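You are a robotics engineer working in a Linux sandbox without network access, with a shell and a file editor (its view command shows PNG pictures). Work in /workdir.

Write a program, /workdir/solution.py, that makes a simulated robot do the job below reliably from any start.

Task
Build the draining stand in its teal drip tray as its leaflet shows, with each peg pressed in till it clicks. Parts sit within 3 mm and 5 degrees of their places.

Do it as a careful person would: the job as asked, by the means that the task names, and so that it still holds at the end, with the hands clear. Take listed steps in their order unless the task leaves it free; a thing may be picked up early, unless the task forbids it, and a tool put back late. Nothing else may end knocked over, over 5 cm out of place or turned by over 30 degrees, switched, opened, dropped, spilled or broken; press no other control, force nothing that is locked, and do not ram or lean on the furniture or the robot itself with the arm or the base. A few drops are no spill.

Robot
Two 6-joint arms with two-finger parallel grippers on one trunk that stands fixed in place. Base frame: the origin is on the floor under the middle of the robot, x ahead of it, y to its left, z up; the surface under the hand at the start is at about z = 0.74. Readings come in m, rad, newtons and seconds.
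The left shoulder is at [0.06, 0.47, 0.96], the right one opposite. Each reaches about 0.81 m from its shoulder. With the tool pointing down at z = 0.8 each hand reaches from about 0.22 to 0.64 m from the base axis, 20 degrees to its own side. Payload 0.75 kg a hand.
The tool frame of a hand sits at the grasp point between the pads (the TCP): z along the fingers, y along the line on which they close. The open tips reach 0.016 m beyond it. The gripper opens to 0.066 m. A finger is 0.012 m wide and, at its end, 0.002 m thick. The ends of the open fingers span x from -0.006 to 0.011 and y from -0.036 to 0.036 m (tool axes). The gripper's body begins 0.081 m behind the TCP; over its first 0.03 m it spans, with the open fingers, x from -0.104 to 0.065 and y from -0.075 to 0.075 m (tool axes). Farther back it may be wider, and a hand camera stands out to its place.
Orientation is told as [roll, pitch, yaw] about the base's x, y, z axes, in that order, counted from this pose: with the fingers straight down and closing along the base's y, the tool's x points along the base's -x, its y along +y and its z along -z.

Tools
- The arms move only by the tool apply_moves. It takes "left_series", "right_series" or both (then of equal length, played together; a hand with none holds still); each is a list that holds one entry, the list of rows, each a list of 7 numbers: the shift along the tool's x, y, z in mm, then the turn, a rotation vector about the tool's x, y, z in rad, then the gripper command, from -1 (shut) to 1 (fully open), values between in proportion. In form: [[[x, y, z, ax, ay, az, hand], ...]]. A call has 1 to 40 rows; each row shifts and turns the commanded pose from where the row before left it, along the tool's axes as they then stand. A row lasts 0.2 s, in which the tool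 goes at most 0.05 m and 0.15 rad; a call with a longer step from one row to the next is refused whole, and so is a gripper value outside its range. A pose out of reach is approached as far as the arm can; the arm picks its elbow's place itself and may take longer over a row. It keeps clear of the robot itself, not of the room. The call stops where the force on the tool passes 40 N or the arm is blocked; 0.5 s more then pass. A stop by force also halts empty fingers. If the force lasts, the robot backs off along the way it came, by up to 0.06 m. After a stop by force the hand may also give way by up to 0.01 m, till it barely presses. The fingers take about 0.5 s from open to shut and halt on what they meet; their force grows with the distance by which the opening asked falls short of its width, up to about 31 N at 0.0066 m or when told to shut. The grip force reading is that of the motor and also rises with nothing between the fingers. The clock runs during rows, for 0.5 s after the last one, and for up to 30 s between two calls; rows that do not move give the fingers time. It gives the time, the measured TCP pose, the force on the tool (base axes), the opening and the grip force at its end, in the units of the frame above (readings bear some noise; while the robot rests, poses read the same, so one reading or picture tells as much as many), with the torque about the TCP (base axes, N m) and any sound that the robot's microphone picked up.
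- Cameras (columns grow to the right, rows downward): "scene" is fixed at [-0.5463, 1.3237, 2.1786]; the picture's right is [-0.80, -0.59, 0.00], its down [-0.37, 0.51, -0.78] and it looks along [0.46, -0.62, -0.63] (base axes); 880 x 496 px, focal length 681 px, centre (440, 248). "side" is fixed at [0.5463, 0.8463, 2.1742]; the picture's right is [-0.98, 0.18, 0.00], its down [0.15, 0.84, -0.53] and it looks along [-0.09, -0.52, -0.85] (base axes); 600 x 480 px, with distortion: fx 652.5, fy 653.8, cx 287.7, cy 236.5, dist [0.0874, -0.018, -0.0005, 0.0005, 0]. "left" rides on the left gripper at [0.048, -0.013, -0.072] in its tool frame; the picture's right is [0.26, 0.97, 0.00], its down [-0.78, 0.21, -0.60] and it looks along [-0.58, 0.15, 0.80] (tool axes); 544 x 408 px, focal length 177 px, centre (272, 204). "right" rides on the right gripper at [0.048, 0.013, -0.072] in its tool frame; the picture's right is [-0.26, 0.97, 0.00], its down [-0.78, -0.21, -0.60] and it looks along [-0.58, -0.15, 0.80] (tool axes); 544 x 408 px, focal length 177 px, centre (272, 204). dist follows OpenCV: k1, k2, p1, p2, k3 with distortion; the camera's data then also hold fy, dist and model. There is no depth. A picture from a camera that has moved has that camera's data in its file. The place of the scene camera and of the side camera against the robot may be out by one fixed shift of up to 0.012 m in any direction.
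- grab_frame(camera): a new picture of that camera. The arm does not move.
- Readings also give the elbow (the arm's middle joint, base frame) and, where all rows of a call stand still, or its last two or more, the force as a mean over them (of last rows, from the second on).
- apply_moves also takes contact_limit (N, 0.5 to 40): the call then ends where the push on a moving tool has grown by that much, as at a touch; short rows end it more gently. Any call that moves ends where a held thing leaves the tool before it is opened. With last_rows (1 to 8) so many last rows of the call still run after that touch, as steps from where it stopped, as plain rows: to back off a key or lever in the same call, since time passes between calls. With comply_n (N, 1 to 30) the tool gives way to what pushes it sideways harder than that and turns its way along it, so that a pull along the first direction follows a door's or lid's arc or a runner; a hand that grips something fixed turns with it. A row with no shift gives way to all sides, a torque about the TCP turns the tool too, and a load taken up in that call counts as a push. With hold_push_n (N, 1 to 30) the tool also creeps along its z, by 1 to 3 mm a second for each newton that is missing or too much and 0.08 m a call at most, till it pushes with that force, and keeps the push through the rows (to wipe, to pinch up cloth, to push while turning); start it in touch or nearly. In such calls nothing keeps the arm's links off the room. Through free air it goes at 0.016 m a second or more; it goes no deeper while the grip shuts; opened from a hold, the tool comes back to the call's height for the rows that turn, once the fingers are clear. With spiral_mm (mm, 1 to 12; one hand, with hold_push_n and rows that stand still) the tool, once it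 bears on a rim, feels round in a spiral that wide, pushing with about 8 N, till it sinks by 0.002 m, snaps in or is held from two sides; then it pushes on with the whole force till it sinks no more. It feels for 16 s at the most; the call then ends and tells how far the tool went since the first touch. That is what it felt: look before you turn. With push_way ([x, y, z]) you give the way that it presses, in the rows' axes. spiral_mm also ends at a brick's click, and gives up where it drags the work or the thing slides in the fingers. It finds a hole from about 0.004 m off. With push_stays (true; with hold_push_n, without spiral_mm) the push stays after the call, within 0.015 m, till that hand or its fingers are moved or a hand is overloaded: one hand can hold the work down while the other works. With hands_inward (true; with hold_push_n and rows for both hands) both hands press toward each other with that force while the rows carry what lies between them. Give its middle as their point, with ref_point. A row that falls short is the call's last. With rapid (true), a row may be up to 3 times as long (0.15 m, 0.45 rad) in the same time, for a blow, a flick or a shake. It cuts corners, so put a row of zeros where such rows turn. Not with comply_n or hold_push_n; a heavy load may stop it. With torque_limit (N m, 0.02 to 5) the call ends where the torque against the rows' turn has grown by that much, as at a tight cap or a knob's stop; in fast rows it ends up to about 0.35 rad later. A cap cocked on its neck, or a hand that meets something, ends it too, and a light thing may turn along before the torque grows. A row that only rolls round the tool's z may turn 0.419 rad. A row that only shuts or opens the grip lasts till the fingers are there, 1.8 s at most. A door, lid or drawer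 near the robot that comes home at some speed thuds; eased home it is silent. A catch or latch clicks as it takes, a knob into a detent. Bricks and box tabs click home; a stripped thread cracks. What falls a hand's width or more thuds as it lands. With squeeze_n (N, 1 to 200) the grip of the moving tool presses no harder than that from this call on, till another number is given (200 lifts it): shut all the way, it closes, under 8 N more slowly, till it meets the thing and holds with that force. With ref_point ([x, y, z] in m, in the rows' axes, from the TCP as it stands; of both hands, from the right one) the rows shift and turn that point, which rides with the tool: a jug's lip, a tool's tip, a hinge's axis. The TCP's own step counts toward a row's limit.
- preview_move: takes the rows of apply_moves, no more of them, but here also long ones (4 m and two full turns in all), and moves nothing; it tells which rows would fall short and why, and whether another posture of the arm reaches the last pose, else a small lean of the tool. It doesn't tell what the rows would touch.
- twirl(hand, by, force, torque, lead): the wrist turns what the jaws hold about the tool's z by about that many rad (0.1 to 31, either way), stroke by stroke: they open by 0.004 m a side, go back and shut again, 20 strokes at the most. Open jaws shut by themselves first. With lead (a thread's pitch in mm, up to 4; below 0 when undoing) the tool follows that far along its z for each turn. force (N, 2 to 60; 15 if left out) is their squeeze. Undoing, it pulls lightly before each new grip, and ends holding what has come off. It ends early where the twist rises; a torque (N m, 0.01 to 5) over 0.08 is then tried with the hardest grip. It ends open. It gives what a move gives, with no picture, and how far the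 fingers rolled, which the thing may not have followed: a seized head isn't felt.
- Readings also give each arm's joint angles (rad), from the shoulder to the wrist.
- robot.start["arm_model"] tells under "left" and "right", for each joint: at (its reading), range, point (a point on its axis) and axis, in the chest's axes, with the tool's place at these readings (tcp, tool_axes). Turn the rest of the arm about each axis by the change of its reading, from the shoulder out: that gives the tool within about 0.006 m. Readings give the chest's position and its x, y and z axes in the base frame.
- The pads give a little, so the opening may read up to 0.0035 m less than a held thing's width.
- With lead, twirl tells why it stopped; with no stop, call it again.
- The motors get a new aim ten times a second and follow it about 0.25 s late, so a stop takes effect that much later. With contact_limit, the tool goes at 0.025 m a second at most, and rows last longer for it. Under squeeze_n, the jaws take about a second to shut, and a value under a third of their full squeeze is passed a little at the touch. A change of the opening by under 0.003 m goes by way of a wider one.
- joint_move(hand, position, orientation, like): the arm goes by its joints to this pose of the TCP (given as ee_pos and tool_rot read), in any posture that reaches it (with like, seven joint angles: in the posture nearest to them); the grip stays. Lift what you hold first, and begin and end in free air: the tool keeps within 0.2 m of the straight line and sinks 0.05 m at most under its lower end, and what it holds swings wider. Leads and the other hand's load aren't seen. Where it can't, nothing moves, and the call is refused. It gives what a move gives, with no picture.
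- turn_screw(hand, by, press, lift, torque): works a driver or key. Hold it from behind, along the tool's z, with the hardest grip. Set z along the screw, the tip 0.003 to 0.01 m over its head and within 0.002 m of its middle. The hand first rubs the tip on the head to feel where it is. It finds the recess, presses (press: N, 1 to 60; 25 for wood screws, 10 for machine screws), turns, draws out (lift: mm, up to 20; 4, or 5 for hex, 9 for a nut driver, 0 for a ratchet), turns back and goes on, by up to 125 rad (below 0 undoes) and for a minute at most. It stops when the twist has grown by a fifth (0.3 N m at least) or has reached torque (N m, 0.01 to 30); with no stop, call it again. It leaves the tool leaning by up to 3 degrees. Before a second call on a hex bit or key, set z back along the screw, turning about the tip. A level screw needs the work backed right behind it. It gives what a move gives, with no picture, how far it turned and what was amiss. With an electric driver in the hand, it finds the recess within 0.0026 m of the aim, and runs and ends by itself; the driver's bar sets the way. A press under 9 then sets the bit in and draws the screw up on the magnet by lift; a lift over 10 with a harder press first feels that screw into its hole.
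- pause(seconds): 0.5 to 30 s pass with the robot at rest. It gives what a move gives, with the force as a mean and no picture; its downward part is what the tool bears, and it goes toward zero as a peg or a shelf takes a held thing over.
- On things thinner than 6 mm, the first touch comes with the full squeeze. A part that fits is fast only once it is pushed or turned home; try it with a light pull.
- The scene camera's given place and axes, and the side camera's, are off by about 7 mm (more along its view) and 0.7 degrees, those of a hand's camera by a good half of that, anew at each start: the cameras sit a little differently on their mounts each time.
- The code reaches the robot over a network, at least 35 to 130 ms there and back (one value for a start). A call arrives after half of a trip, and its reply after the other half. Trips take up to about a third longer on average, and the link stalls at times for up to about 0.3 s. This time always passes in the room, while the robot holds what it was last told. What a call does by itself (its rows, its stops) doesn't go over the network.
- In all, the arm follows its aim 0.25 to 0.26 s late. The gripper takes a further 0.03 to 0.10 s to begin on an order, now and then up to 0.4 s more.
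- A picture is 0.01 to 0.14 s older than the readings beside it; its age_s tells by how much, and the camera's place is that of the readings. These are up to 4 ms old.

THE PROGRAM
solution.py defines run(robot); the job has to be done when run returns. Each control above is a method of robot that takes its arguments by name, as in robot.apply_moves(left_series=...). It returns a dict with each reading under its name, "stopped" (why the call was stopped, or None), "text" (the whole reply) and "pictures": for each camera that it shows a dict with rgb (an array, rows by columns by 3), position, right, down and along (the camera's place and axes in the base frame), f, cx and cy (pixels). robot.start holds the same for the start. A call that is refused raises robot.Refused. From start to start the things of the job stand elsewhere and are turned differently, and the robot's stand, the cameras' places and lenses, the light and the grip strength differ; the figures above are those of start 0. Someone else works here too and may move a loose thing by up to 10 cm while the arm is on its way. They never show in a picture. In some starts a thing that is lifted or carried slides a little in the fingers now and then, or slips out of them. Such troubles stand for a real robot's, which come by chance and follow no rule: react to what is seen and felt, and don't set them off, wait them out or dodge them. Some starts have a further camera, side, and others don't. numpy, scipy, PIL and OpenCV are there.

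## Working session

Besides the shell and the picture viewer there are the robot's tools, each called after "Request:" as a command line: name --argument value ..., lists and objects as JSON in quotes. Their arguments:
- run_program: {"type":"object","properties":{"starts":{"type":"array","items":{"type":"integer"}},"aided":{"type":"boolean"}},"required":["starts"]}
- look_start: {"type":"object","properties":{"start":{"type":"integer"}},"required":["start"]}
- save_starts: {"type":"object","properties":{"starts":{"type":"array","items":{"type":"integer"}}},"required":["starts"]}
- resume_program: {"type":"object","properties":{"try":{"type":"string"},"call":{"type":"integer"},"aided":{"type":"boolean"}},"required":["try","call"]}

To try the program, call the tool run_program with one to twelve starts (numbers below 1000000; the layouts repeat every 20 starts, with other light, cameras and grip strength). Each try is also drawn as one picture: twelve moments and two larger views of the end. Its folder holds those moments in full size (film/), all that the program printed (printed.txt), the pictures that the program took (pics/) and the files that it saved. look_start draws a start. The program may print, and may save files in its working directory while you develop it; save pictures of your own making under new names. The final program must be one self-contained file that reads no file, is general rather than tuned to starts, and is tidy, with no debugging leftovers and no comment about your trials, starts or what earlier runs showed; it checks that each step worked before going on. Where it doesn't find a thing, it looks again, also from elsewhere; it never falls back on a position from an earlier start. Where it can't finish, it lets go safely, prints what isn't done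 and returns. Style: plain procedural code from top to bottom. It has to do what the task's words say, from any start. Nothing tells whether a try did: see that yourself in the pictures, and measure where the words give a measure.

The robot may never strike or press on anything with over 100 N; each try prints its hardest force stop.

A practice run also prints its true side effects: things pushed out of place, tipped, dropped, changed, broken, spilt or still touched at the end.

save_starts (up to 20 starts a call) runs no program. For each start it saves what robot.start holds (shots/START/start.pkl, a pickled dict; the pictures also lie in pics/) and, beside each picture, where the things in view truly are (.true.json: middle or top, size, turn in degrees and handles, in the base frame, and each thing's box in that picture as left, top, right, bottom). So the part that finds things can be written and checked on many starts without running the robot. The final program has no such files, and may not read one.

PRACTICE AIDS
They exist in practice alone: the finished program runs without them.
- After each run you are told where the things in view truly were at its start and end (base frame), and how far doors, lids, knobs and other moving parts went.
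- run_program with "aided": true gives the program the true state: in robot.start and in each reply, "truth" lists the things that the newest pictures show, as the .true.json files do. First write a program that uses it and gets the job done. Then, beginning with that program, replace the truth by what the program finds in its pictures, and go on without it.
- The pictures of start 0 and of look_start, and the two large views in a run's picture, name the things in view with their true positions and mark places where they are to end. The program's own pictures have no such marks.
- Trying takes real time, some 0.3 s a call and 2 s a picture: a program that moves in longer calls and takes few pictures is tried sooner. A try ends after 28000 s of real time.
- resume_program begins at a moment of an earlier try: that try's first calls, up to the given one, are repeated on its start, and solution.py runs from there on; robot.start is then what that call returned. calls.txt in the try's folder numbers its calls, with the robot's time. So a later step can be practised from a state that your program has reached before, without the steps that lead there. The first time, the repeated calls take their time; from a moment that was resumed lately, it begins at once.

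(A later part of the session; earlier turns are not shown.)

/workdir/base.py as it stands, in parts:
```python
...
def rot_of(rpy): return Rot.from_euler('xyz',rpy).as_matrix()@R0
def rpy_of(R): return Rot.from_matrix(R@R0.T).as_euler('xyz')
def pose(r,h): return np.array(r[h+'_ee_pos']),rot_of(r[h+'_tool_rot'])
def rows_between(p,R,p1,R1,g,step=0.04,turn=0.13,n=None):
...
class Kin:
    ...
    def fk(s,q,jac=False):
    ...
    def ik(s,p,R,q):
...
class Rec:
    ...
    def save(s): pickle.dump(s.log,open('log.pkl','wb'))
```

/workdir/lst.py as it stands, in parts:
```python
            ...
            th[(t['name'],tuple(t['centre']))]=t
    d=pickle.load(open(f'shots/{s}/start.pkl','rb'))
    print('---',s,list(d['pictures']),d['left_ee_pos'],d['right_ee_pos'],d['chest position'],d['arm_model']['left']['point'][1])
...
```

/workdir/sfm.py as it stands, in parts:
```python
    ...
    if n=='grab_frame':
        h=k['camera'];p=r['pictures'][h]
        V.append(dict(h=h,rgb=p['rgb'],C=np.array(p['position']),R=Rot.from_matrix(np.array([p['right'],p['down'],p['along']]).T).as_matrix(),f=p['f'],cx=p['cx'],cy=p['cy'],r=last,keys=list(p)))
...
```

View /workdir/v/a.png

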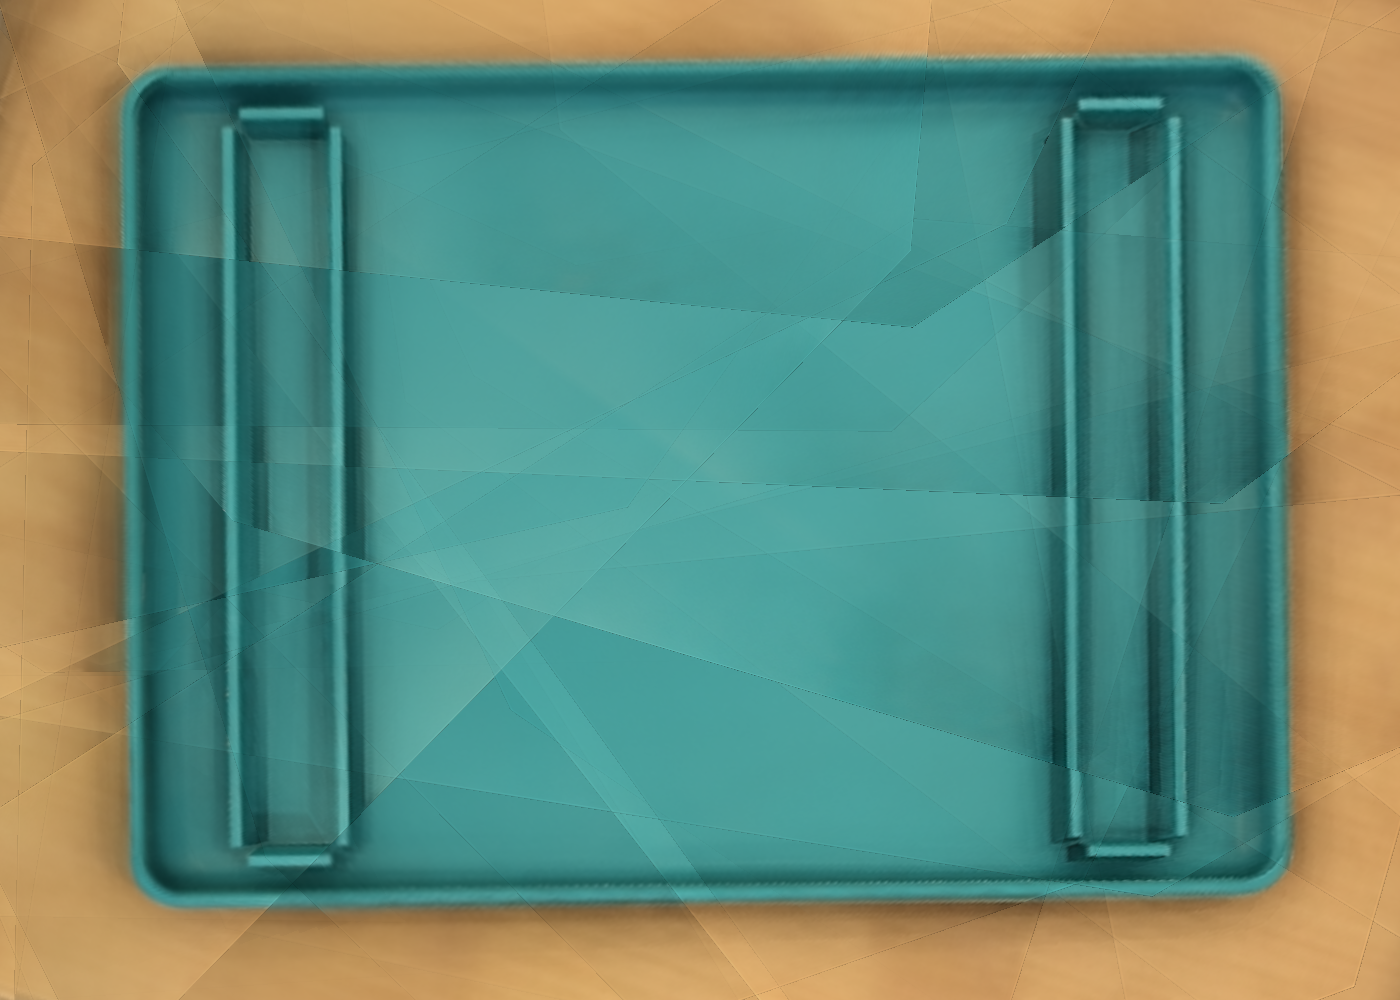

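View /workdir/v/b.png

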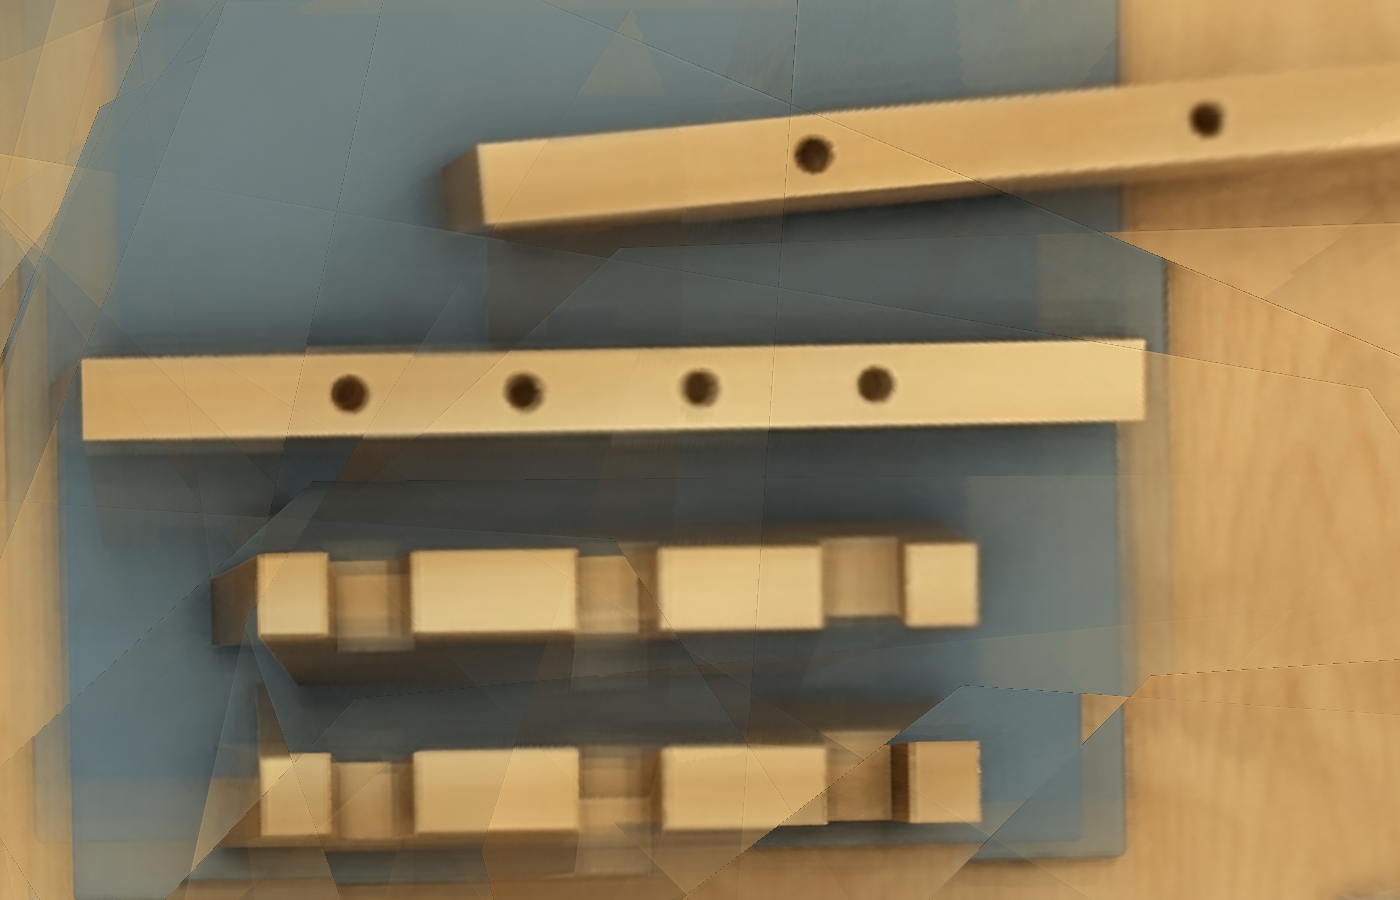

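```bash
cd /workdir
cat > an3.py <<'E'
from base import *
np.set_printoptions(linewidth=200,suppress=True,precision=2)
for run in ('004_start3','004_start25','004_start13'):
  L=pickle.load(open(f'runs/{run}/log.pkl','rb'));st=L[0][2]
  for h in('left','right'):
    K=Kin(st['arm_model'][h],np.array(st['chest position']))
    D=[];cp=None;last=st
    for n,k,r in L[1:]:
        if n=='joint_move' and k['hand']==h: cp=np.array(k['position']);cR=rot_of(k['orientation'])
        elif n=='apply_moves' and h+'_series' in k and cp is not None:
            for row in k[h+'_series'][0]:
                cp=cp+cR@np.array(row[:3])/1000;cR=cR@Rot.from_rotvec(row[3:6]).as_matrix()
            if h+'_mean force' in r and len(k[h+'_series'][0])>2:
                q=K.ik(*pose(r,h),np.array(r[h+'_joint angles'])[K.idx]);qc=K.ik(cp,cR,q)
                q0=np.array(last[h+'_joint angles'])[K.idx]
                p,R,J=K.fk(q,True)
                tau=J.T@np.r_[r[h+'_mean force'],r[h+'_ft_torque']]
                el=np.array(r[h+'_elbow']);w=p-0.2*R[:,2];sh=K.pt[1]
                u=np.cross(J[3:,1],[0,0,1])
                D.append(dict(lag=qc-q,dq=q-q0,tau=tau,f=[(el-sh)@u,(w-el)@u,(p-w)@u],J=J,p=p,R=R))
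        if 'left_ee_pos' in r: last=r
    lag=np.array([d['lag'] for d in D]);dq=np.array([d['dq'] for d in D]);tau=np.array([d['tau'] for d in D]);f=np.array([d['f'] for d in D])
    s=run[4:]+' '+h+'\n'
    for j in range(6):
        F={1:f,2:f[:,1:]}.get(j,np.ones((len(D),1)))
        if j in(3,4): F=np.array([[np.cross(d['J'][3:,j],d['R'][:,2])[2]] for d in D])
        A=np.c_[tau[:,j],F];x=np.linalg.lstsq(A,lag[:,j],rcond=None)[0]
        m=np.abs(dq[:,j])>0.02
        s+=f'  J{j+1} kp {-1/x[0]:.0f} sag {x[1:]*1000} res {np.std(lag[:,j]-A@x)*1000:.1f}'
        if m.sum()>4:
            e=(lag[:,j]-F@x[1:])[m]*np.sign(dq[m,j]);s+=f' band {e.mean()*1000:.1f} +- {e.std()*1000:.1f} n {m.sum()}'
        s+='\n'
    print(s,end='')
E
python3 an3.py
```

```text
start3 left
  J1 kp 78 sag [-0.64] res 2.1
  J2 kp 218 sag [-50.91 -11.75 -41.42] res 3.2 band 6.9 +- 2.0 n 19
  J3 kp 850 sag [-9.48  7.58] res 3.5 band 1.2 +- 3.3 n 28
  J4 kp 274 sag [28.73] res 3.5 band -0.1 +- 3.8 n 8
  J5 kp -905 sag [12.28] res 3.4 band 0.9 +- 3.4 n 30
  J6 kp 13 sag [0.05] res 5.3 band 5.8 +- 3.6 n 9
start3 right
  J1 kp 75 sag [-0.35] res 2.9
  J2 kp 689 sag [ 60.66 -96.96  49.56] res 6.1 band 1.9 +- 3.9 n 12
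  J3 kp 286 sag [-27.8   -5.76] res 4.9 band 6.2 +- 5.3 n 12
  J4 kp -147 sag [13.98] res 2.7 band 0.9 +- 4.1 n 7
  J5 kp -32754 sag [10.22] res 4.2 band 2.1 +- 4.4 n 12
  J6 kp 12 sag [-0.41] res 4.0 band 5.4 +- 5.5 n 7
start25 left
  J1 kp 102 sag [-0.65] res 2.6
  J2 kp 126 sag [-63.31  -9.26 -85.17] res 5.7 band 10.8 +- 5.5 n 18
  J3 kp -157 sag [13.65 64.84] res 6.8 band -8.0 +- 7.5 n 28
  J4 kp 120 sag [29.89] res 3.5 band -0.5 +- 5.4 n 8
  J5 kp 423 sag [14.26] res 5.0 band 0.4 +- 5.3 n 30
  J6 kp 14 sag [-0.91] res 4.4 band 4.7 +- 6.2 n 9
start25 right
  J1 kp 117 sag [-0.26] res 3.0
  J2 kp 405 sag [  66.65 -102.68   66.33] res 8.4 band 4.2 +- 8.2 n 12
  J3 kp 366 sag [-22.27 -62.79] res 7.6 band 3.4 +- 11.2 n 12
  J4 kp 393 sag [20.39] res 3.4 band -0.2 +- 4.0 n 6
  J5 kp 2235 sag [3.51] res 4.4 band 0.3 +- 5.8 n 12
  J6 kp 11 sag [1.15] res 4.5 band 3.5 +- 4.5 n 7
start13 left
  J1 kp 82 sag [-0.57] res 2.5
  J2 kp 112 sag [-74.77 -15.24 -41.56] res 3.4 band 11.0 +- 3.9 n 20
  J3 kp -163 sag [20.69 12.96] res 5.6 band -7.2 +- 6.3 n 29
  J4 kp -433 sag [18.02] res 2.6 band 0.2 +- 3.2 n 8
  J5 kp 391 sag [17.23] res 4.6 band 0.5 +- 5.0 n 30
  J6 kp 12 sag [-0.81] res 4.5 band 2.1 +- 5.7 n 9
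start13 right
  J1 kp 137 sag [-0.21] res 2.8
  J2 kp 711 sag [ 54.17 -94.96  45.73] res 7.8 band 2.8 +- 6.1 n 12
  J3 kp 279 sag [-27.75  23.22] res 5.5 band 7.0 +- 6.9 n 12
  J4 kp -601 sag [22.18] res 2.7 band -0.4 +- 2.7 n 6
  J5 kp 6230 sag [12.48] res 4.2 band 2.0 +- 5.8 n 12
  J6 kp 13 sag [0.45] res 4.1 band 5.1 +- 3.5 n 6
```

```bash
cd /workdir; cat > an4.py <<'E'
from base import *
import json
ims=[]
for s in range(20):
    d=pickle.load(open(f'shots/{s}/start.pkl','rb'));p=d['pictures']['side' if s not in(2,) else 'scene']
    if abs(p['along'][2])<0.55: p=d['pictures']['scene']
    Km=np.array([[p['f'],0,p['cx']],[0,p['f'],p['cy']],[0,0,1]]);R=np.array([p['right'],p['down'],p['along']])
    sc=0.0033
    H=Km@R@np.c_[[0,-sc,0],[-sc,0,0],np.array([0.95,0.65,0.74])-p['position']]
    w=cv2.warpPerspective(p['rgb'],H,(380,250),flags=cv2.WARP_INVERSE_MAP|cv2.INTER_LINEAR)[...,::-1].copy()
    for x in(0.2,0.6,0.7): cv2.line(w,(0,int((0.95-x)/sc)),(380,int((0.95-x)/sc)),(0,0,255),1)
    cv2.putText(w,str(s),(3,14),0,0.5,(0,255,255),1);ims.append(w)
cv2.imwrite('v/a.png',np.vstack([np.hstack(ims[i:i+4]) for i in range(0,20,4)]))
E
python3 an4.py
```

```text
(no output)
```

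View /workdir/v/a.png

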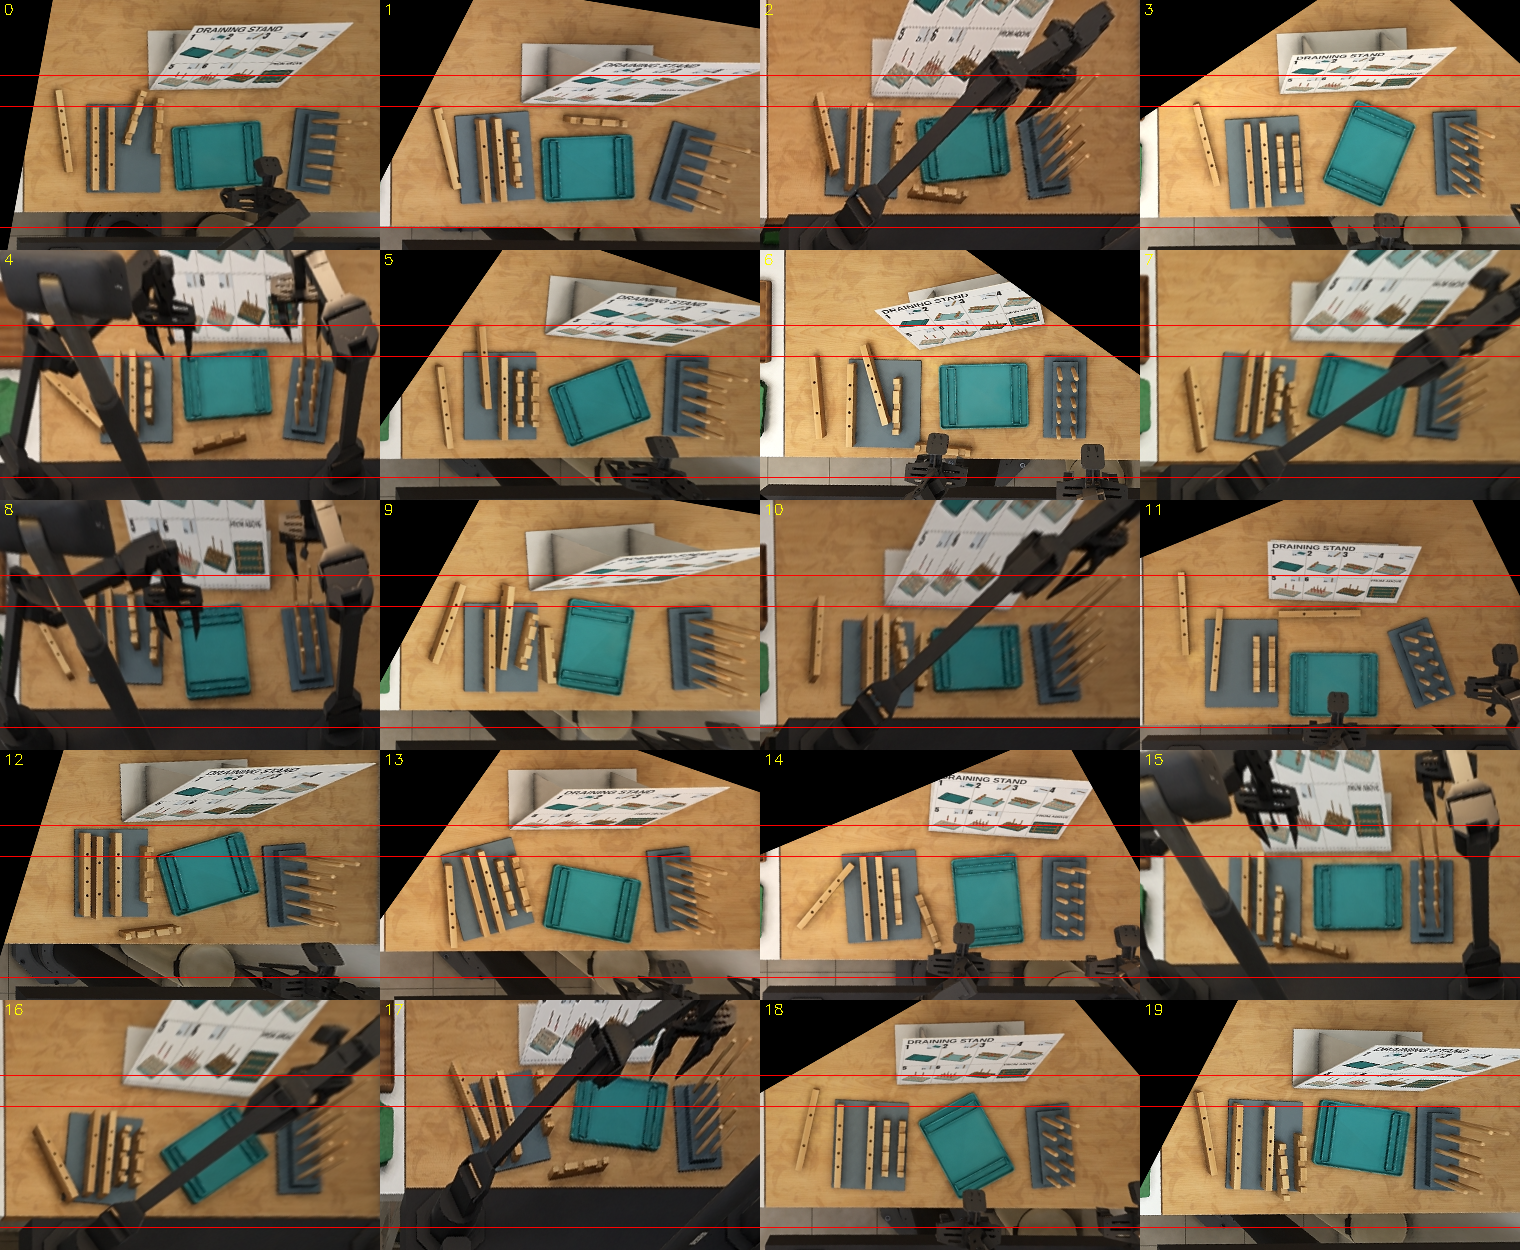

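```bash
cd /workdir
cat > exp4.py <<'E'
def run(robot):
    robot=Rec(robot)
    try: main(robot)
    finally: robot.save()
def main(robot):
    r=robot.start
    rng=np.random.default_rng(1)
    for h,sy in (('left',1),('right',-1)):
        K=Kin(robot.start['arm_model'][h],np.array(r['chest position']))
        cp=np.array([0.35,0.4*sy,1.0]);cR=rot_of([0,0,0])
        r=robot.joint_move(hand=h,position=cp.tolist(),orientation=[0,0,0])
        qc=K.ik(cp,cR,np.array(r[h+'_joint angles'])[K.idx])
        def goq(q,speed,rest):
            nonlocal cp,cR,qc
            n=int(np.ceil(np.abs(q-qc).max()/speed));rows=[]
            for i in range(1,n+1):
                p,R=K.fk(qc+(q-qc)*i/n);rows+=rows_between(cp,cR,p,R,1.0);cp,cR=p,R
            rows+=[[0,0,0,0,0,0,1.0]]*rest
            robot.tag=(h,q.copy(),speed,rest)
            while rows:
                robot.apply_moves(**{h+'_series':[rows[:40]]});rows=rows[40:]
            qc=q
        n=0
        while n<12:
            p=np.array([rng.uniform(0.3,0.52),sy*rng.uniform(0,0.35),rng.uniform(0.88,0.92)])
            if p[1]<-0.15: p[2]=0.97
            az=np.arctan2(p[1]-0.47*sy,p[0]-0.06)
            R=Rot.from_euler('z',az+rng.uniform(-0.7,0.7)).as_matrix()@rot_of([0,-rng.uniform(-0.1,0.7),0])
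            q1=K.ik(p,R,qc)
            if np.linalg.norm(K.fk(q1)[0]-p)>1e-4 or q1[2]<0.6 or q1[4]<0.3 or abs(q1[3])>1.3: continue
            n+=1
            goq(np.r_[qc[0],-0.0,1.2,qc[3:]],0.1,0);goq(np.r_[q1[0],0,1.2,q1[3:]],0.1,0)
            goq(q1,0.1,2)
            for k in range(6):
                goq(q1+rng.choice([-1,1],6)*rng.uniform(0.0,0.04,6),[0.1,0.01][k%2],[0,2,2][k%3])
        goq(np.r_[qc[0],-0.0,1.2,qc[3:]],0.1,0);goq(np.array([0,0,1.4,0,1.4,0]),0.1,0)
E
cat base.py exp4.py > solution.py
```

```text
(no output)
```

Request:
run_program --starts '[103,112,108]'

```text
start 103: the program ran to its end; ended at 463 s after 222 calls; force stops 0; side effects: none; picture: runs/005_start103/film.png
truly, at the start (base frame, m): drip tray middle [0.459, -0.1, 0.747], turned -23.0 degrees; cross bearer middle [0.433, 0.188, 0.762], turned 3.0 degrees; cross bearer middle [0.436, 0.138, 0.762], turned 3.0 degrees; plate rail middle [0.491, 0.423, 0.753], turned -166.0 degrees; plate rail middle [0.43, 0.238, 0.761], turned 3.0 degrees; cup rail middle [0.427, 0.288, 0.761], turned 3.0 degrees; short peg middle [0.36, -0.366, 0.793], turned -88.0 degrees; short peg middle [0.362, -0.412, 0.793], turned -88.0 degrees; short peg middle [0.408, -0.364, 0.793], turned -88.0 degrees; short peg middle [0.41, -0.41, 0.793], turned -88.0 degrees; short peg middle [0.456, -0.362, 0.793], turned -88.0 degrees; short peg middle [0.458, -0.408, 0.793], turned -88.0 degrees; short peg middle [0.504, -0.36, 0.793], turned -88.0 degrees; short peg middle [0.506, -0.406, 0.793], turned -88.0 degrees; long peg middle [0.552, -0.358, 0.818], turned -88.0 degrees; long peg middle [0.554, -0.404, 0.818], turned -88.0 degrees
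truly, at the end (base frame, m): drip tray middle [0.459, -0.1, 0.747], turned -23.0 degrees; cross bearer middle [0.433, 0.188, 0.762], turned 3.0 degrees; cross bearer middle [0.436, 0.138, 0.762], turned 3.0 degrees; plate rail middle [0.491, 0.423, 0.753], turned -166.0 degrees; plate rail middle [0.43, 0.238, 0.761], turned 3.0 degrees; cup rail middle [0.427, 0.288, 0.761], turned 3.0 degrees; short peg middle [0.36, -0.366, 0.793], turned -88.0 degrees; short peg middle [0.362, -0.412, 0.793], turned -88.0 degrees; short peg middle [0.408, -0.364, 0.793], turned -88.0 degrees; short peg middle [0.41, -0.41, 0.793], turned -88.0 degrees; short peg middle [0.456, -0.362, 0.793], turned -88.0 degrees; short peg middle [0.458, -0.408, 0.793], turned -88.0 degrees; short peg middle [0.504, -0.36, 0.793], turned -88.0 degrees; short peg middle [0.506, -0.406, 0.793], turned -88.0 degrees; long peg middle [0.552, -0.358, 0.818], turned -88.0 degrees; long peg middle [0.554, -0.404, 0.818], turned -88.0 degrees

start 112: the program ran to its end; ended at 472 s after 222 calls; force stops 0; side effects: none; picture: runs/005_start112/film.png
truly, at the start (base frame, m): drip tray middle [0.535, -0.038, 0.747], turned -74.0 degrees; cross bearer middle [0.347, 0.156, 0.754], turned -83.0 degrees; cross bearer middle [0.537, 0.176, 0.762], turned 0.0 degrees; plate rail middle [0.536, 0.376, 0.761], turned 0.0 degrees; plate rail middle [0.537, 0.276, 0.761], turned 0.0 degrees; cup rail middle [0.525, 0.337, 0.761], turned 0.0 degrees; short peg middle [0.401, -0.288, 0.793], turned -85.0 degrees; short peg middle [0.405, -0.334, 0.793], turned -85.0 degrees; short peg middle [0.449, -0.284, 0.793], turned -85.0 degrees; short peg middle [0.453, -0.33,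 0.793], turned -85.0 degrees; short peg middle [0.497, -0.28, 0.793], turned -85.0 degrees; short peg middle [0.5, -0.326, 0.793], turned -85.0 degrees; short peg middle [0.544, -0.276, 0.793], turned -85.0 degrees; short peg middle [0.548, -0.322, 0.793], turned -85.0 degrees; long peg middle [0.592, -0.272, 0.818], turned -85.0 degrees; long peg middle [0.596, -0.318, 0.818], turned -85.0 degrees
truly, at the end (base frame, m): drip tray middle [0.535, -0.038, 0.747], turned -74.0 degrees; cross bearer middle [0.347, 0.156, 0.754], turned -83.0 degrees; cross bearer middle [0.537, 0.176, 0.762], turned 0.0 degrees; plate rail middle [0.536, 0.376, 0.761], turned 0.0 degrees; plate rail middle [0.537, 0.276, 0.761], turned 0.0 degrees; cup rail middle [0.525, 0.337, 0.761], turned 0.0 degrees; short peg middle [0.401, -0.288, 0.793], turned -85.0 degrees; short peg middle [0.405, -0.334, 0.793], turned -85.0 degrees; short peg middle [0.449, -0.284, 0.793], turned -85.0 degrees; short peg middle [0.453, -0.33, 0.793], turned -85.0 degrees; short peg middle [0.497, -0.28, 0.793], turned -85.0 degrees; short peg middle [0.5, -0.326, 0.793], turned -85.0 degrees; short peg middle [0.544, -0.276, 0.793], turned -85.0 degrees; short peg middle [0.548, -0.322, 0.793], turned -85.0 degrees; long peg middle [0.592, -0.272, 0.818], turned -85.0 degrees; long peg middle [0.596, -0.318, 0.818], turned -85.0 degrees

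start 108: the program ran to its end; ended at 488 s after 222 calls; force stops 0; side effects: none; picture: runs/005_start108/film.png
truly, at the start (base frame, m): drip tray middle [0.438, -0.063, 0.747], turned -174.0 degrees; cross bearer middle [0.533, 0.196, 0.762], turned -175.0 degrees; cross bearer middle [0.481, 0.126, 0.762], turned -1.0 degrees; plate rail middle [0.486, 0.326, 0.761], turned -1.0 degrees; plate rail middle [0.471, 0.469, 0.753], turned -151.0 degrees; cup rail middle [0.493, 0.266, 0.761], turned -176.0 degrees; short peg middle [0.358, -0.353, 0.793], turned -83.0 degrees; short peg middle [0.364, -0.399, 0.793], turned -83.0 degrees; short peg middle [0.406, -0.347, 0.793], turned -83.0 degrees; short peg middle [0.412, -0.393, 0.793], turned -83.0 degrees; short peg middle [0.454, -0.341, 0.793], turned -83.0 degrees; short peg middle [0.459, -0.387, 0.793], turned -83.0 degrees; short peg middle [0.501, -0.335, 0.793], turned -83.0 degrees; short peg middle [0.507, -0.381, 0.793], turned -83.0 degrees; long peg middle [0.549, -0.329, 0.818], turned -83.0 degrees; long peg middle [0.555, -0.375, 0.818], turned -83.0 degrees
truly, at the end (base frame, m): drip tray middle [0.438, -0.063, 0.747], turned -174.0 degrees; cross bearer middle [0.533, 0.196, 0.762], turned -175.0 degrees; cross bearer middle [0.481, 0.126, 0.762], turned -1.0 degrees; plate rail middle [0.486, 0.326, 0.761], turned -1.0 degrees; plate rail middle [0.471, 0.469, 0.753], turned -151.0 degrees; cup rail middle [0.493, 0.266, 0.761], turned -176.0 degrees; short peg middle [0.358, -0.353, 0.793], turned -83.0 degrees; short peg middle [0.364, -0.399, 0.793], turned -83.0 degrees; short peg middle [0.406, -0.347, 0.793], turned -83.0 degrees; short peg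 middle [0.412, -0.393, 0.793], turned -83.0 degrees; short peg middle [0.454, -0.341, 0.793], turned -83.0 degrees; short peg middle [0.459, -0.387, 0.793], turned -83.0 degrees; short peg middle [0.501, -0.335, 0.793], turned -83.0 degrees; short peg middle [0.507, -0.381, 0.793], turned -83.0 degrees; long peg middle [0.549, -0.329, 0.818], turned -83.0 degrees; long peg middle [0.555, -0.375, 0.818], turned -83.0 degrees
```

```bash
cd /workdir; cat > an5.py <<'E'
from base import *
np.set_printoptions(linewidth=200,suppress=True,precision=1)
for run in ('005_start103','005_start112','005_start108'):
  L=pickle.load(open(f'runs/{run}/log.pkl','rb'));st=L[0][2]
  for h in('left','right'):
    K=Kin(st['arm_model'][h],np.array(st['chest position']))
    D=[];q0=None
    for n,k,r in L[1:]:
        if n=='apply_moves' and h+'_series' in k:
            qc=k['tag'][1];q=K.ik(*pose(r,h),np.array(r[h+'_joint angles'])[K.idx])
            if q0 is not None and np.abs(q-qc).max()<0.1:
                p,R,J=K.fk(q,True)
                el=np.array(r[h+'_elbow']);w=p-0.2*R[:,2];sh=K.pt[1]
                u=np.cross(J[3:,1],[0,0,1])
                D.append(dict(lag=qc-q,dq=q-q0,f=[(el-sh)@u,(w-el)@u,(p-w)@u],J=J,p=p,R=R,sp=k['tag'][2],rest=k['tag'][3]))
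            q0=q
    lag=np.array([d['lag'] for d in D]);dq=np.array([d['dq'] for d in D]);f=np.array([d['f'] for d in D]);sp=np.array([d['sp'] for d in D]);rest=np.array([d['rest'] for d in D])
    s=run[4:]+' '+h+f' n {len(D)}\n'
    for j in range(6):
        F={1:f,2:f[:,1:]}.get(j,np.ones((len(D),1)))
        if j in(3,4): F=np.array([[np.cross(d['J'][3:,j],d['R'][:,2])[2]] for d in D])
        m=np.abs(dq[:,j])>0.006;sg=np.sign(dq[:,j])
        A=np.c_[F,sg]
        if j in (1,2): A=np.c_[A,sg*(F@([1,.6,.3][:F.shape[1]])-[0,0.38,0.3][j])]
        x=np.linalg.lstsq(A[m],lag[m,j],rcond=None)[0];e=(lag[:,j]-A@x)*1000
        s+=f'  J{j+1} {x*1000} res {e[m].std():.1f} slow {np.mean((e*sg)[m&(sp<.05)]):.1f}+-{np.std(e[m&(sp<.05)]):.1f} rest0 {np.mean((e*sg)[m&(rest==0)]):.1f} long {np.mean((e*sg)[np.abs(dq[:,j])>0.1]):.1f}\n'
    print(s,end='')
E
python3 an5.py 2>/dev/null
```

```text
start103 left n 109
  J1 [0.9 3.9] res 3.3 slow 1.7+-2.3 rest0 -0.4 long 0.7
  J2 [-69.9 -32.5  14.9  14.3  44.4] res 3.5 slow 0.1+-2.0 rest0 -0.0 long 0.9
  J3 [-24.8 -50.8   6.8 -57.7] res 4.8 slow -0.4+-3.2 rest0 -0.6 long 2.6
  J4 [22.5  1.2] res 6.1 slow 0.3+-4.7 rest0 0.1 long 5.0
  J5 [4.9 1.1] res 3.6 slow -0.2+-2.7 rest0 0.7 long 2.2
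  J6 [1.8 3.7] res 6.6 slow 0.2+-5.7 rest0 0.4 long 5.1
start103 right n 109
  J1 [2.3 4.2] res 3.8 slow 1.0+-2.8 rest0 -0.4 long -0.5
  J2 [-48.3 -24.8 -26.8  12.   34.7] res 4.8 slow 1.2+-3.3 rest0 -0.8 long 1.0
  J3 [-40.5  21.7   6.8 -26.8] res 5.1 slow 0.2+-4.3 rest0 0.5 long 1.7
  J4 [30.8  0.5] res 5.5 slow 0.2+-3.9 rest0 -0.6 long 4.4
  J5 [16.6  1.2] res 5.5 slow 0.4+-4.9 rest0 -0.1 long -0.0
  J6 [3.9 3.9] res 7.2 slow -0.8+-6.2 rest0 -0.4 long 3.4
start112 left n 109
  J1 [1.6 4.4] res 2.6 slow 0.3+-2.6 rest0 0.1 long -0.1
  J2 [-54.3 -31.1 -17.3  13.   27.1] res 3.3 slow -1.1+-3.0 rest0 0.6 long 0.6
  J3 [-24.8  -6.4   7.1 -28.3] res 5.2 slow -0.6+-4.8 rest0 0.2 long 1.5
  J4 [53.3  0.6] res 9.4 slow 2.3+-7.2 rest0 -2.1 long 2.9
  J5 [8.8 1.5] res 4.5 slow 0.4+-4.5 rest0 0.6 long 0.4
  J6 [5.8 3.7] res 10.0 slow 2.0+-8.6 rest0 3.1 long 7.5
start112 right n 109
  J1 [0.4 3.5] res 3.1 slow 1.3+-2.7 rest0 -0.4 long -0.7
  J2 [-59.  -23.2 -23.2  13.4  28.2] res 2.6 slow -0.0+-2.1 rest0 0.3 long 0.5
  J3 [-35.6  21.3   7.9 -37.4] res 4.7 slow 1.2+-3.6 rest0 0.6 long -0.4
  J4 [31.7  1.2] res 4.3 slow 0.5+-4.5 rest0 -0.4 long 1.3
  J5 [17.1  1.1] res 4.8 slow 0.5+-4.4 rest0 0.8 long 1.5
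  J6 [-0.   4.3] res 6.0 slow -1.1+-6.3 rest0 1.0 long 0.2
start108 left n 109
  J1 [1.3 3.5] res 3.6 slow 1.0+-2.6 rest0 0.1 long -0.8
  J2 [-41.2 -50.5  33.   12.9  36.4] res 5.1 slow 0.2+-3.1 rest0 -0.8 long 1.8
  J3 [-34.4 -10.4   8.4  23.1] res 7.9 slow -1.7+-4.8 rest0 0.2 long 2.4
  J4 [15.9 -0.4] res 6.8 slow 1.1+-7.3 rest0 1.0 long 3.4
  J5 [2.6 0.8] res 5.6 slow 0.6+-4.5 rest0 0.8 long 2.4
  J6 [1.7 2.9] res 7.4 slow -0.3+-7.2 rest0 0.6 long 4.3
start108 right n 109
  J1 [4.6 2.6] res 6.8 slow 1.1+-5.9 rest0 -0.2 long -2.6
  J2 [-47.5 -15.2 -26.   12.3  30.2] res 5.9 slow 1.8+-5.2 rest0 -0.4 long 0.9
  J3 [-55.2  15.2   7.  -50.3] res 8.6 slow 0.2+-6.8 rest0 1.5 long 4.3
  J4 [-0.1  2.1] res 8.5 slow 2.0+-6.9 rest0 -1.0 long 4.1
  J5 [9.1 0.6] res 5.6 slow 1.0+-5.6 rest0 1.0 long 3.5
  J6 [9.4 3.1] res 11.7 slow 1.2+-12.6 rest0 0.1 long -0.2
```

```bash
cd /workdir; cat > an6.py <<'E'
from base import *
np.set_printoptions(linewidth=200,suppress=True,precision=1)
for run,h in (('005_start108','right'),):
    L=pickle.load(open(f'runs/{run}/log.pkl','rb'));st=L[0][2]
    K=Kin(st['arm_model'][h],np.array(st['chest position']));q0=np.zeros(6);i=0
    for n,k,r in L[1:]:
        if n=='apply_moves' and h+'_series' in k:
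            qc=k['tag'][1];q=K.ik(*pose(r,h),np.array(r[h+'_joint angles'])[K.idx]);i+=1
            ex=[a for a in r if 'reach' in a or 'short' in a]
            if i<30 or 70<i<85 or ex: print(i,np.round((qc-q)*1000).astype(int),np.round((q-q0)*1000).astype(int),k['tag'][2:],np.round(q,2) if k['tag'][3]==2 and i%9==3 else '',ex)
            q0=q
E
python3 an6.py 2>/dev/null
```

```text
1 [  2   7 -38  -4   2   5] [ 235   -7 1238    4 1347  231] (0.1, 0)  []
2 [ -5  -6 -18   3  -5  -4] [614  13 -21  12 -38 226] (0.1, 0)  []
3 [-5 -6 -8  3  5 -7] [  0 550 114   0 -10   3] (0.1, 2) [0.8 0.6 1.3 0.  1.3 0.5] []
4 [ -1  -5 -19   2   3  -6] [24 33 -5 29 32 -4] (0.1, 0)  []
5 [ -6 -35  -1   0  -4   3] [-30 -37  29 -13 -10  -2] (0.01, 2)  []
6 [  4 -24 -14  -4  -3   4] [ 22  -1 -21 -34  16   1] (0.1, 2)  []
7 [ 6 -9 -1  3 -3 -7] [  9  47  18  53 -19 -22] (0.01, 0)  []
8 [  1 -15 -16  -4  -5   8] [-41  -1 -39 -60 -25  30] (0.1, 2)  []
9 [ -6 -11  -6  -2   4  -2] [-23   0  22 -10  -4 -43] (0.01, 2)  []
10 [ -3 -17 -30  -1   3  -1] [  -2 -580 -106    0    2   -1] (0.1, 0)  []
11 [  7 -15 -21  -8 -13  11] [  51   -2   -8 -288 -674   74] (0.1, 0)  []
12 [  3  -6 -23   1   3  -5] [  5 705  28  -9 -16  16] (0.1, 2) [ 0.9  0.7  1.2 -0.3  0.6  0.5] []
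13 [ -5  -8 -17  -6  10   5] [ -4  15   1 -32  24   9] (0.1, 0)  []
14 [  7 -34 -10   3  -1  -6] [  9  -5  14  61 -25 -46] (0.01, 2)  []
15 [  2  -7 -18 -10  -5  12] [-42  24 -21 -37 -15  56] (0.1, 2)  []
16 [  8 -21 -16  -9   3   3] [ 71   0  -4 -16 -14  12] (0.01, 0)  []
17 [  2 -38  -9 -10  -6   6] [-28 -32 -18  33  44 -74] (0.1, 2)  []
18 [  3  -5 -20  -1   7   8] [ 0 24 -2 -8  1 60] (0.01, 2)  []
19 [  2 -30 -12  -1  -6  -2] [   1 -716   -7    0   14   10] (0.1, 0)  []
20 [  0 -20 -12   8 -10  -9] [ -485   -10     0   795    -1 -1326] (0.1, 0)  []
21 [  4 -12  -2  -2   1   3] [ -4  67 712  10 -11 -12] (0.1, 2) [ 0.4  0.1  1.9  0.5  0.6 -0.8] []
22 [  2 -13  -3   8   3  -7] [ 13   0   5 -31   8  -2] (0.1, 0)  []
23 [  5   2 -13   4   4   9] [  1  15  40  31 -19  22] (0.01, 2)  []
24 [ -4 -19 -22   3   1  -5] [ -7 -25 -27 -14  20 -25] (0.1, 2)  []
25 [ -3 -19  -8  -2  -1  13] [-13 -20  23   2  -8  26] (0.01, 0)  []
26 [  1  -5 -16   7  -1  -6] [ 49  11 -46 -22  28  -3] (0.1, 2)  []
27 [-4 -3 -1  7 -3  2] [-39  15  43  58   8  21] (0.01, 2)  []
28 [  3 -18 -19   5 -17  -1] [  -8  -66 -744    2   13    3] (0.1, 0)  []
29 [  6 -13 -22  -2   1   6] [ 225   -5    3 -420  267  488] (0.1, 0)  []
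71 [ -1  -2 -20  -7  -7  17] [-23  12  -8  42 -40  19] (0.1, 2)  []
72 [  8  -4 -18  -2  -3  12] [ 36  22 -44   3  21  18] (0.01, 2)  []
73 [  6 -24 -18  -8  -7  11] [   2 -210 -378    5    4    1] (0.1, 0)  []
74 [ 12 -13 -16 -19 -11  10] [ 452  -11   -2   85 -335 -309] (0.1, 0)  []
75 [  6  -3 -19 -11   5  14] [  6 482 294  -8 -16  -4] (0.1, 2) [ 0.8  0.5  1.5  0.1  0.7 -0.2] []
76 [  5 -31 -13 -12  -6  23] [-37  -7   0   5 -24  15] (0.1, 0)  []
77 [  5   1 -22  -6   2   5] [ 40  33   0 -36  49 -36] (0.01, 2)  []
78 [  0 -20 -24  -5  -5   3] [ 33  -1   2  19 -53   0] (0.1, 2)  []
79 [ -4 -20 -19 -12   6  20] [-13 -17   6  -6  40  52] (0.01, 0)  []
80 [  6  -1 -11  -6   1  17] [13 10  8 34 -8  3] (0.1, 2)  []
81 [ -4 -27 -12 -10  -5  12] [-58 -16   2  16  31  -6] (0.01, 2)  []
82 [  7 -20 -18 -26 -13  17] [ -10 -477 -311   15    7   -5] (0.1, 0)  []
83 [  5 -17 -18 -29  -4  26] [-187   -4    0  -71 -117   70] (0.1, 0)  []
84 [ 23  -1  -3 -27 -16  38] [ -18 -482 1206   -1   12  -12] (0.1, 2) [ 0.6 -0.5  2.4  0.1  0.7 -0.1] []
```

```bash
cd /workdir; cat > an7.py <<'E'
from base import *
np.set_printoptions(linewidth=200,suppress=True,precision=1)
for run,h in (('005_start108','right'),('005_start112','left'),('005_start103','left')):
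  L=pickle.load(open(f'runs/{run}/log.pkl','rb'));st=L[0][2]
  K=Kin(st['arm_model'][h],np.array(st['chest position']))
  for var in('plain','r3','r4','after'):
    E=[]
    for n,k,r in L[1:]:
        if n=='joint_move' and k['hand']==h: cp=np.array(k['position']);cR=rot_of(k['orientation'])
        if n=='apply_moves' and h+'_series' in k:
            for row in k[h+'_series'][0]:
                row=np.array(row)
                if var=='r3': row=np.round(row,3)
                if var=='r4': row=np.round(row,4)
                dR=Rot.from_rotvec(row[3:6]).as_matrix()
                cp=cp+(cR@dR if var=='after' else cR)@row[:3]/1000;cR=cR@dR
            p,R=pose(r,h);E.append(np.r_[(cp-p),Rot.from_matrix(cR@R.T).as_rotvec()]*1000)
    E=np.array(E);print(run,var,E.std(0))
    if var=='plain': print(np.array([E[i:i+9].mean(0) for i in range(0,108,9)]).T)
E
python3 an7.py 2>/dev/null
```

```text
005_start108 plain [ 3.4  3.3  6.8 11.1 10.8  7.1]
[[  2.9   1.5   0.1   0.4  -0.5   1.7   1.2   1.7   2.3   1.    3.    0.4]
 [  2.    3.5  -0.1   2.5   1.4   2.7   4.4   1.2   3.4   2.7   5.5   2.4]
 [ 10.   17.8  10.9  13.8   8.1  13.4  12.    9.4  14.9   7.5  10.7   4.5]
 [ 17.6  25.8  13.8  16.4  10.6  18.2  25.7  11.2  20.2  11.5  22.1   3.4]
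 [-18.1 -24.9 -20.1 -24.7 -21.1 -27.4 -17.6 -23.9 -27.5 -22.1 -19.7 -18.5]
 [ -0.4   1.2  -1.2   0.9   0.4  -0.5  -1.5  -6.2  -5.5  -7.1  -7.1  -7.3]]
005_start108 r3 [ 6.4  4.9  6.9 12.  16.5 21.9]
005_start108 r4 [ 3.3  3.4  6.7 11.1 10.8  7.4]
005_start108 after [133.8 109.2  30.8  11.1  10.8   7.1]
005_start112 plain [ 4.7  3.7  6.8 10.9 12.1  6.3]
[[  2.4   1.2   1.1   1.8   1.1   0.5   0.3   0.3   1.5   0.4  -0.2   0.3]
 [ -0.8  -2.8  -0.9  -0.   -0.9  -1.3  -1.7  -0.6   1.1   0.1  -2.   -2. ]
 [  7.   14.3  13.4  11.3  10.9  14.1   8.5  10.3  12.2  10.9   9.1   7.1]
 [ -6.8 -22.1 -19.5  -9.1  -8.3 -18.2 -17.  -20.3 -14.8  -5.8 -12.6 -12.6]
 [-18.6 -24.7 -23.9 -28.3 -26.3 -25.  -16.2 -12.1 -26.  -26.8 -28.4 -25.6]
 [  2.6  -2.3  -2.8  -4.3  -4.9  -2.6  -2.3   1.5   1.2  -1.2   3.4   0.9]]
005_start112 r3 [ 7.3  4.2  7.3 11.6 13.8 15.9]
005_start112 r4 [ 4.7  3.8  6.8 11.  12.2  6.2]
005_start112 after [147.2 125.1  38.8  10.9  12.1   6.3]
005_start103 plain [ 4.6  3.7  7.1 11.4 12.7  6.5]
[[  2.4   1.7   0.9   2.1   0.6   1.3   0.9   0.7   1.1   0.7  -0.1  -0.5]
 [ -0.5  -3.5  -0.8  -0.5  -1.5  -1.8  -2.2  -0.9   0.6  -0.3  -2.3  -0.9]
 [  6.9  14.5  13.9  11.6  10.9  16.6   9.   11.1  12.8  10.8  10.1   8.1]
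 [ -5.2 -22.4 -20.7 -10.7  -7.8 -22.5 -17.8 -20.6 -17.4  -7.1 -14.1 -10.5]
 [-18.4 -25.6 -23.1 -27.  -25.  -30.1 -14.4 -13.  -25.5 -24.7 -23.6 -17.3]
 [  1.7  -1.6  -1.5  -4.8  -4.5  -2.6  -0.9  -0.    1.    0.1  -0.3  -5.3]]
005_start103 r3 [ 8.6  5.3  7.9 13.4 16.8 15.5]
005_start103 r4 [ 4.5  3.5  7.  11.5 12.8  6.6]
005_start103 after [147.4 125.3  39.   11.4  12.7   6.5]
```

```bash
cd /workdir; cat > exp5.py <<'E'
def run(robot):
    robot=Rec(robot)
    try: main(robot)
    finally: robot.save()
def main(robot):
    np.set_printoptions(linewidth=250,suppress=True,precision=1)
    r=robot.start;h='right'
    K=Kin(robot.start['arm_model'][h],np.array(r['chest position']))
    r=robot.joint_move(hand='left',position=[0.35,0.4,1.0],orientation=[0,0,0])
    cp=np.array([0.45,-0.08,0.86]);cR=rot_of([0,-0.3,0.9])
    r=robot.joint_move(hand=h,position=cp.tolist(),orientation=rpy_of(cR).tolist())
    p0,Q0=cp.copy(),cR.copy()
    def go(d,n=None,**k):
        nonlocal cp,cR
        p=p0+np.array(d[:3])/1000;R=Rot.from_rotvec(np.array(d[3:])/1000).as_matrix()@Q0
        r=robot.apply_moves(right_series=[rows_between(cp,cR,p,R,1.0,n=n)],**k);cp,cR=p,R
        a,A=pose(r,h);q=K.ik(a,A,np.array(r[h+'_joint angles'])[K.idx])
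        return np.r_[a-p0,Rot.from_matrix(A@Q0.T).as_rotvec(),q-K.ik(p0,Q0,q)]*1000
    for ax,st in((0,.4),(2,-.4),(5,2.)):
        e=np.eye(6)[ax]*st
        go(-e*50);go(0*e,n=5)
        O=np.array([go(e*i) for i in range(24)]);O-=O[0]
        print('axis',ax);print(O.T)
    for n in (1,8):
      O=[]
      for i in range(8):
        go([0,0,25,0,0,0]);O.append(go([0]*6,n=n))
      print('repeat',n);print(np.array(O).T)
E
cat base.py exp5.py > solution.py
```

```text
(no output)
```

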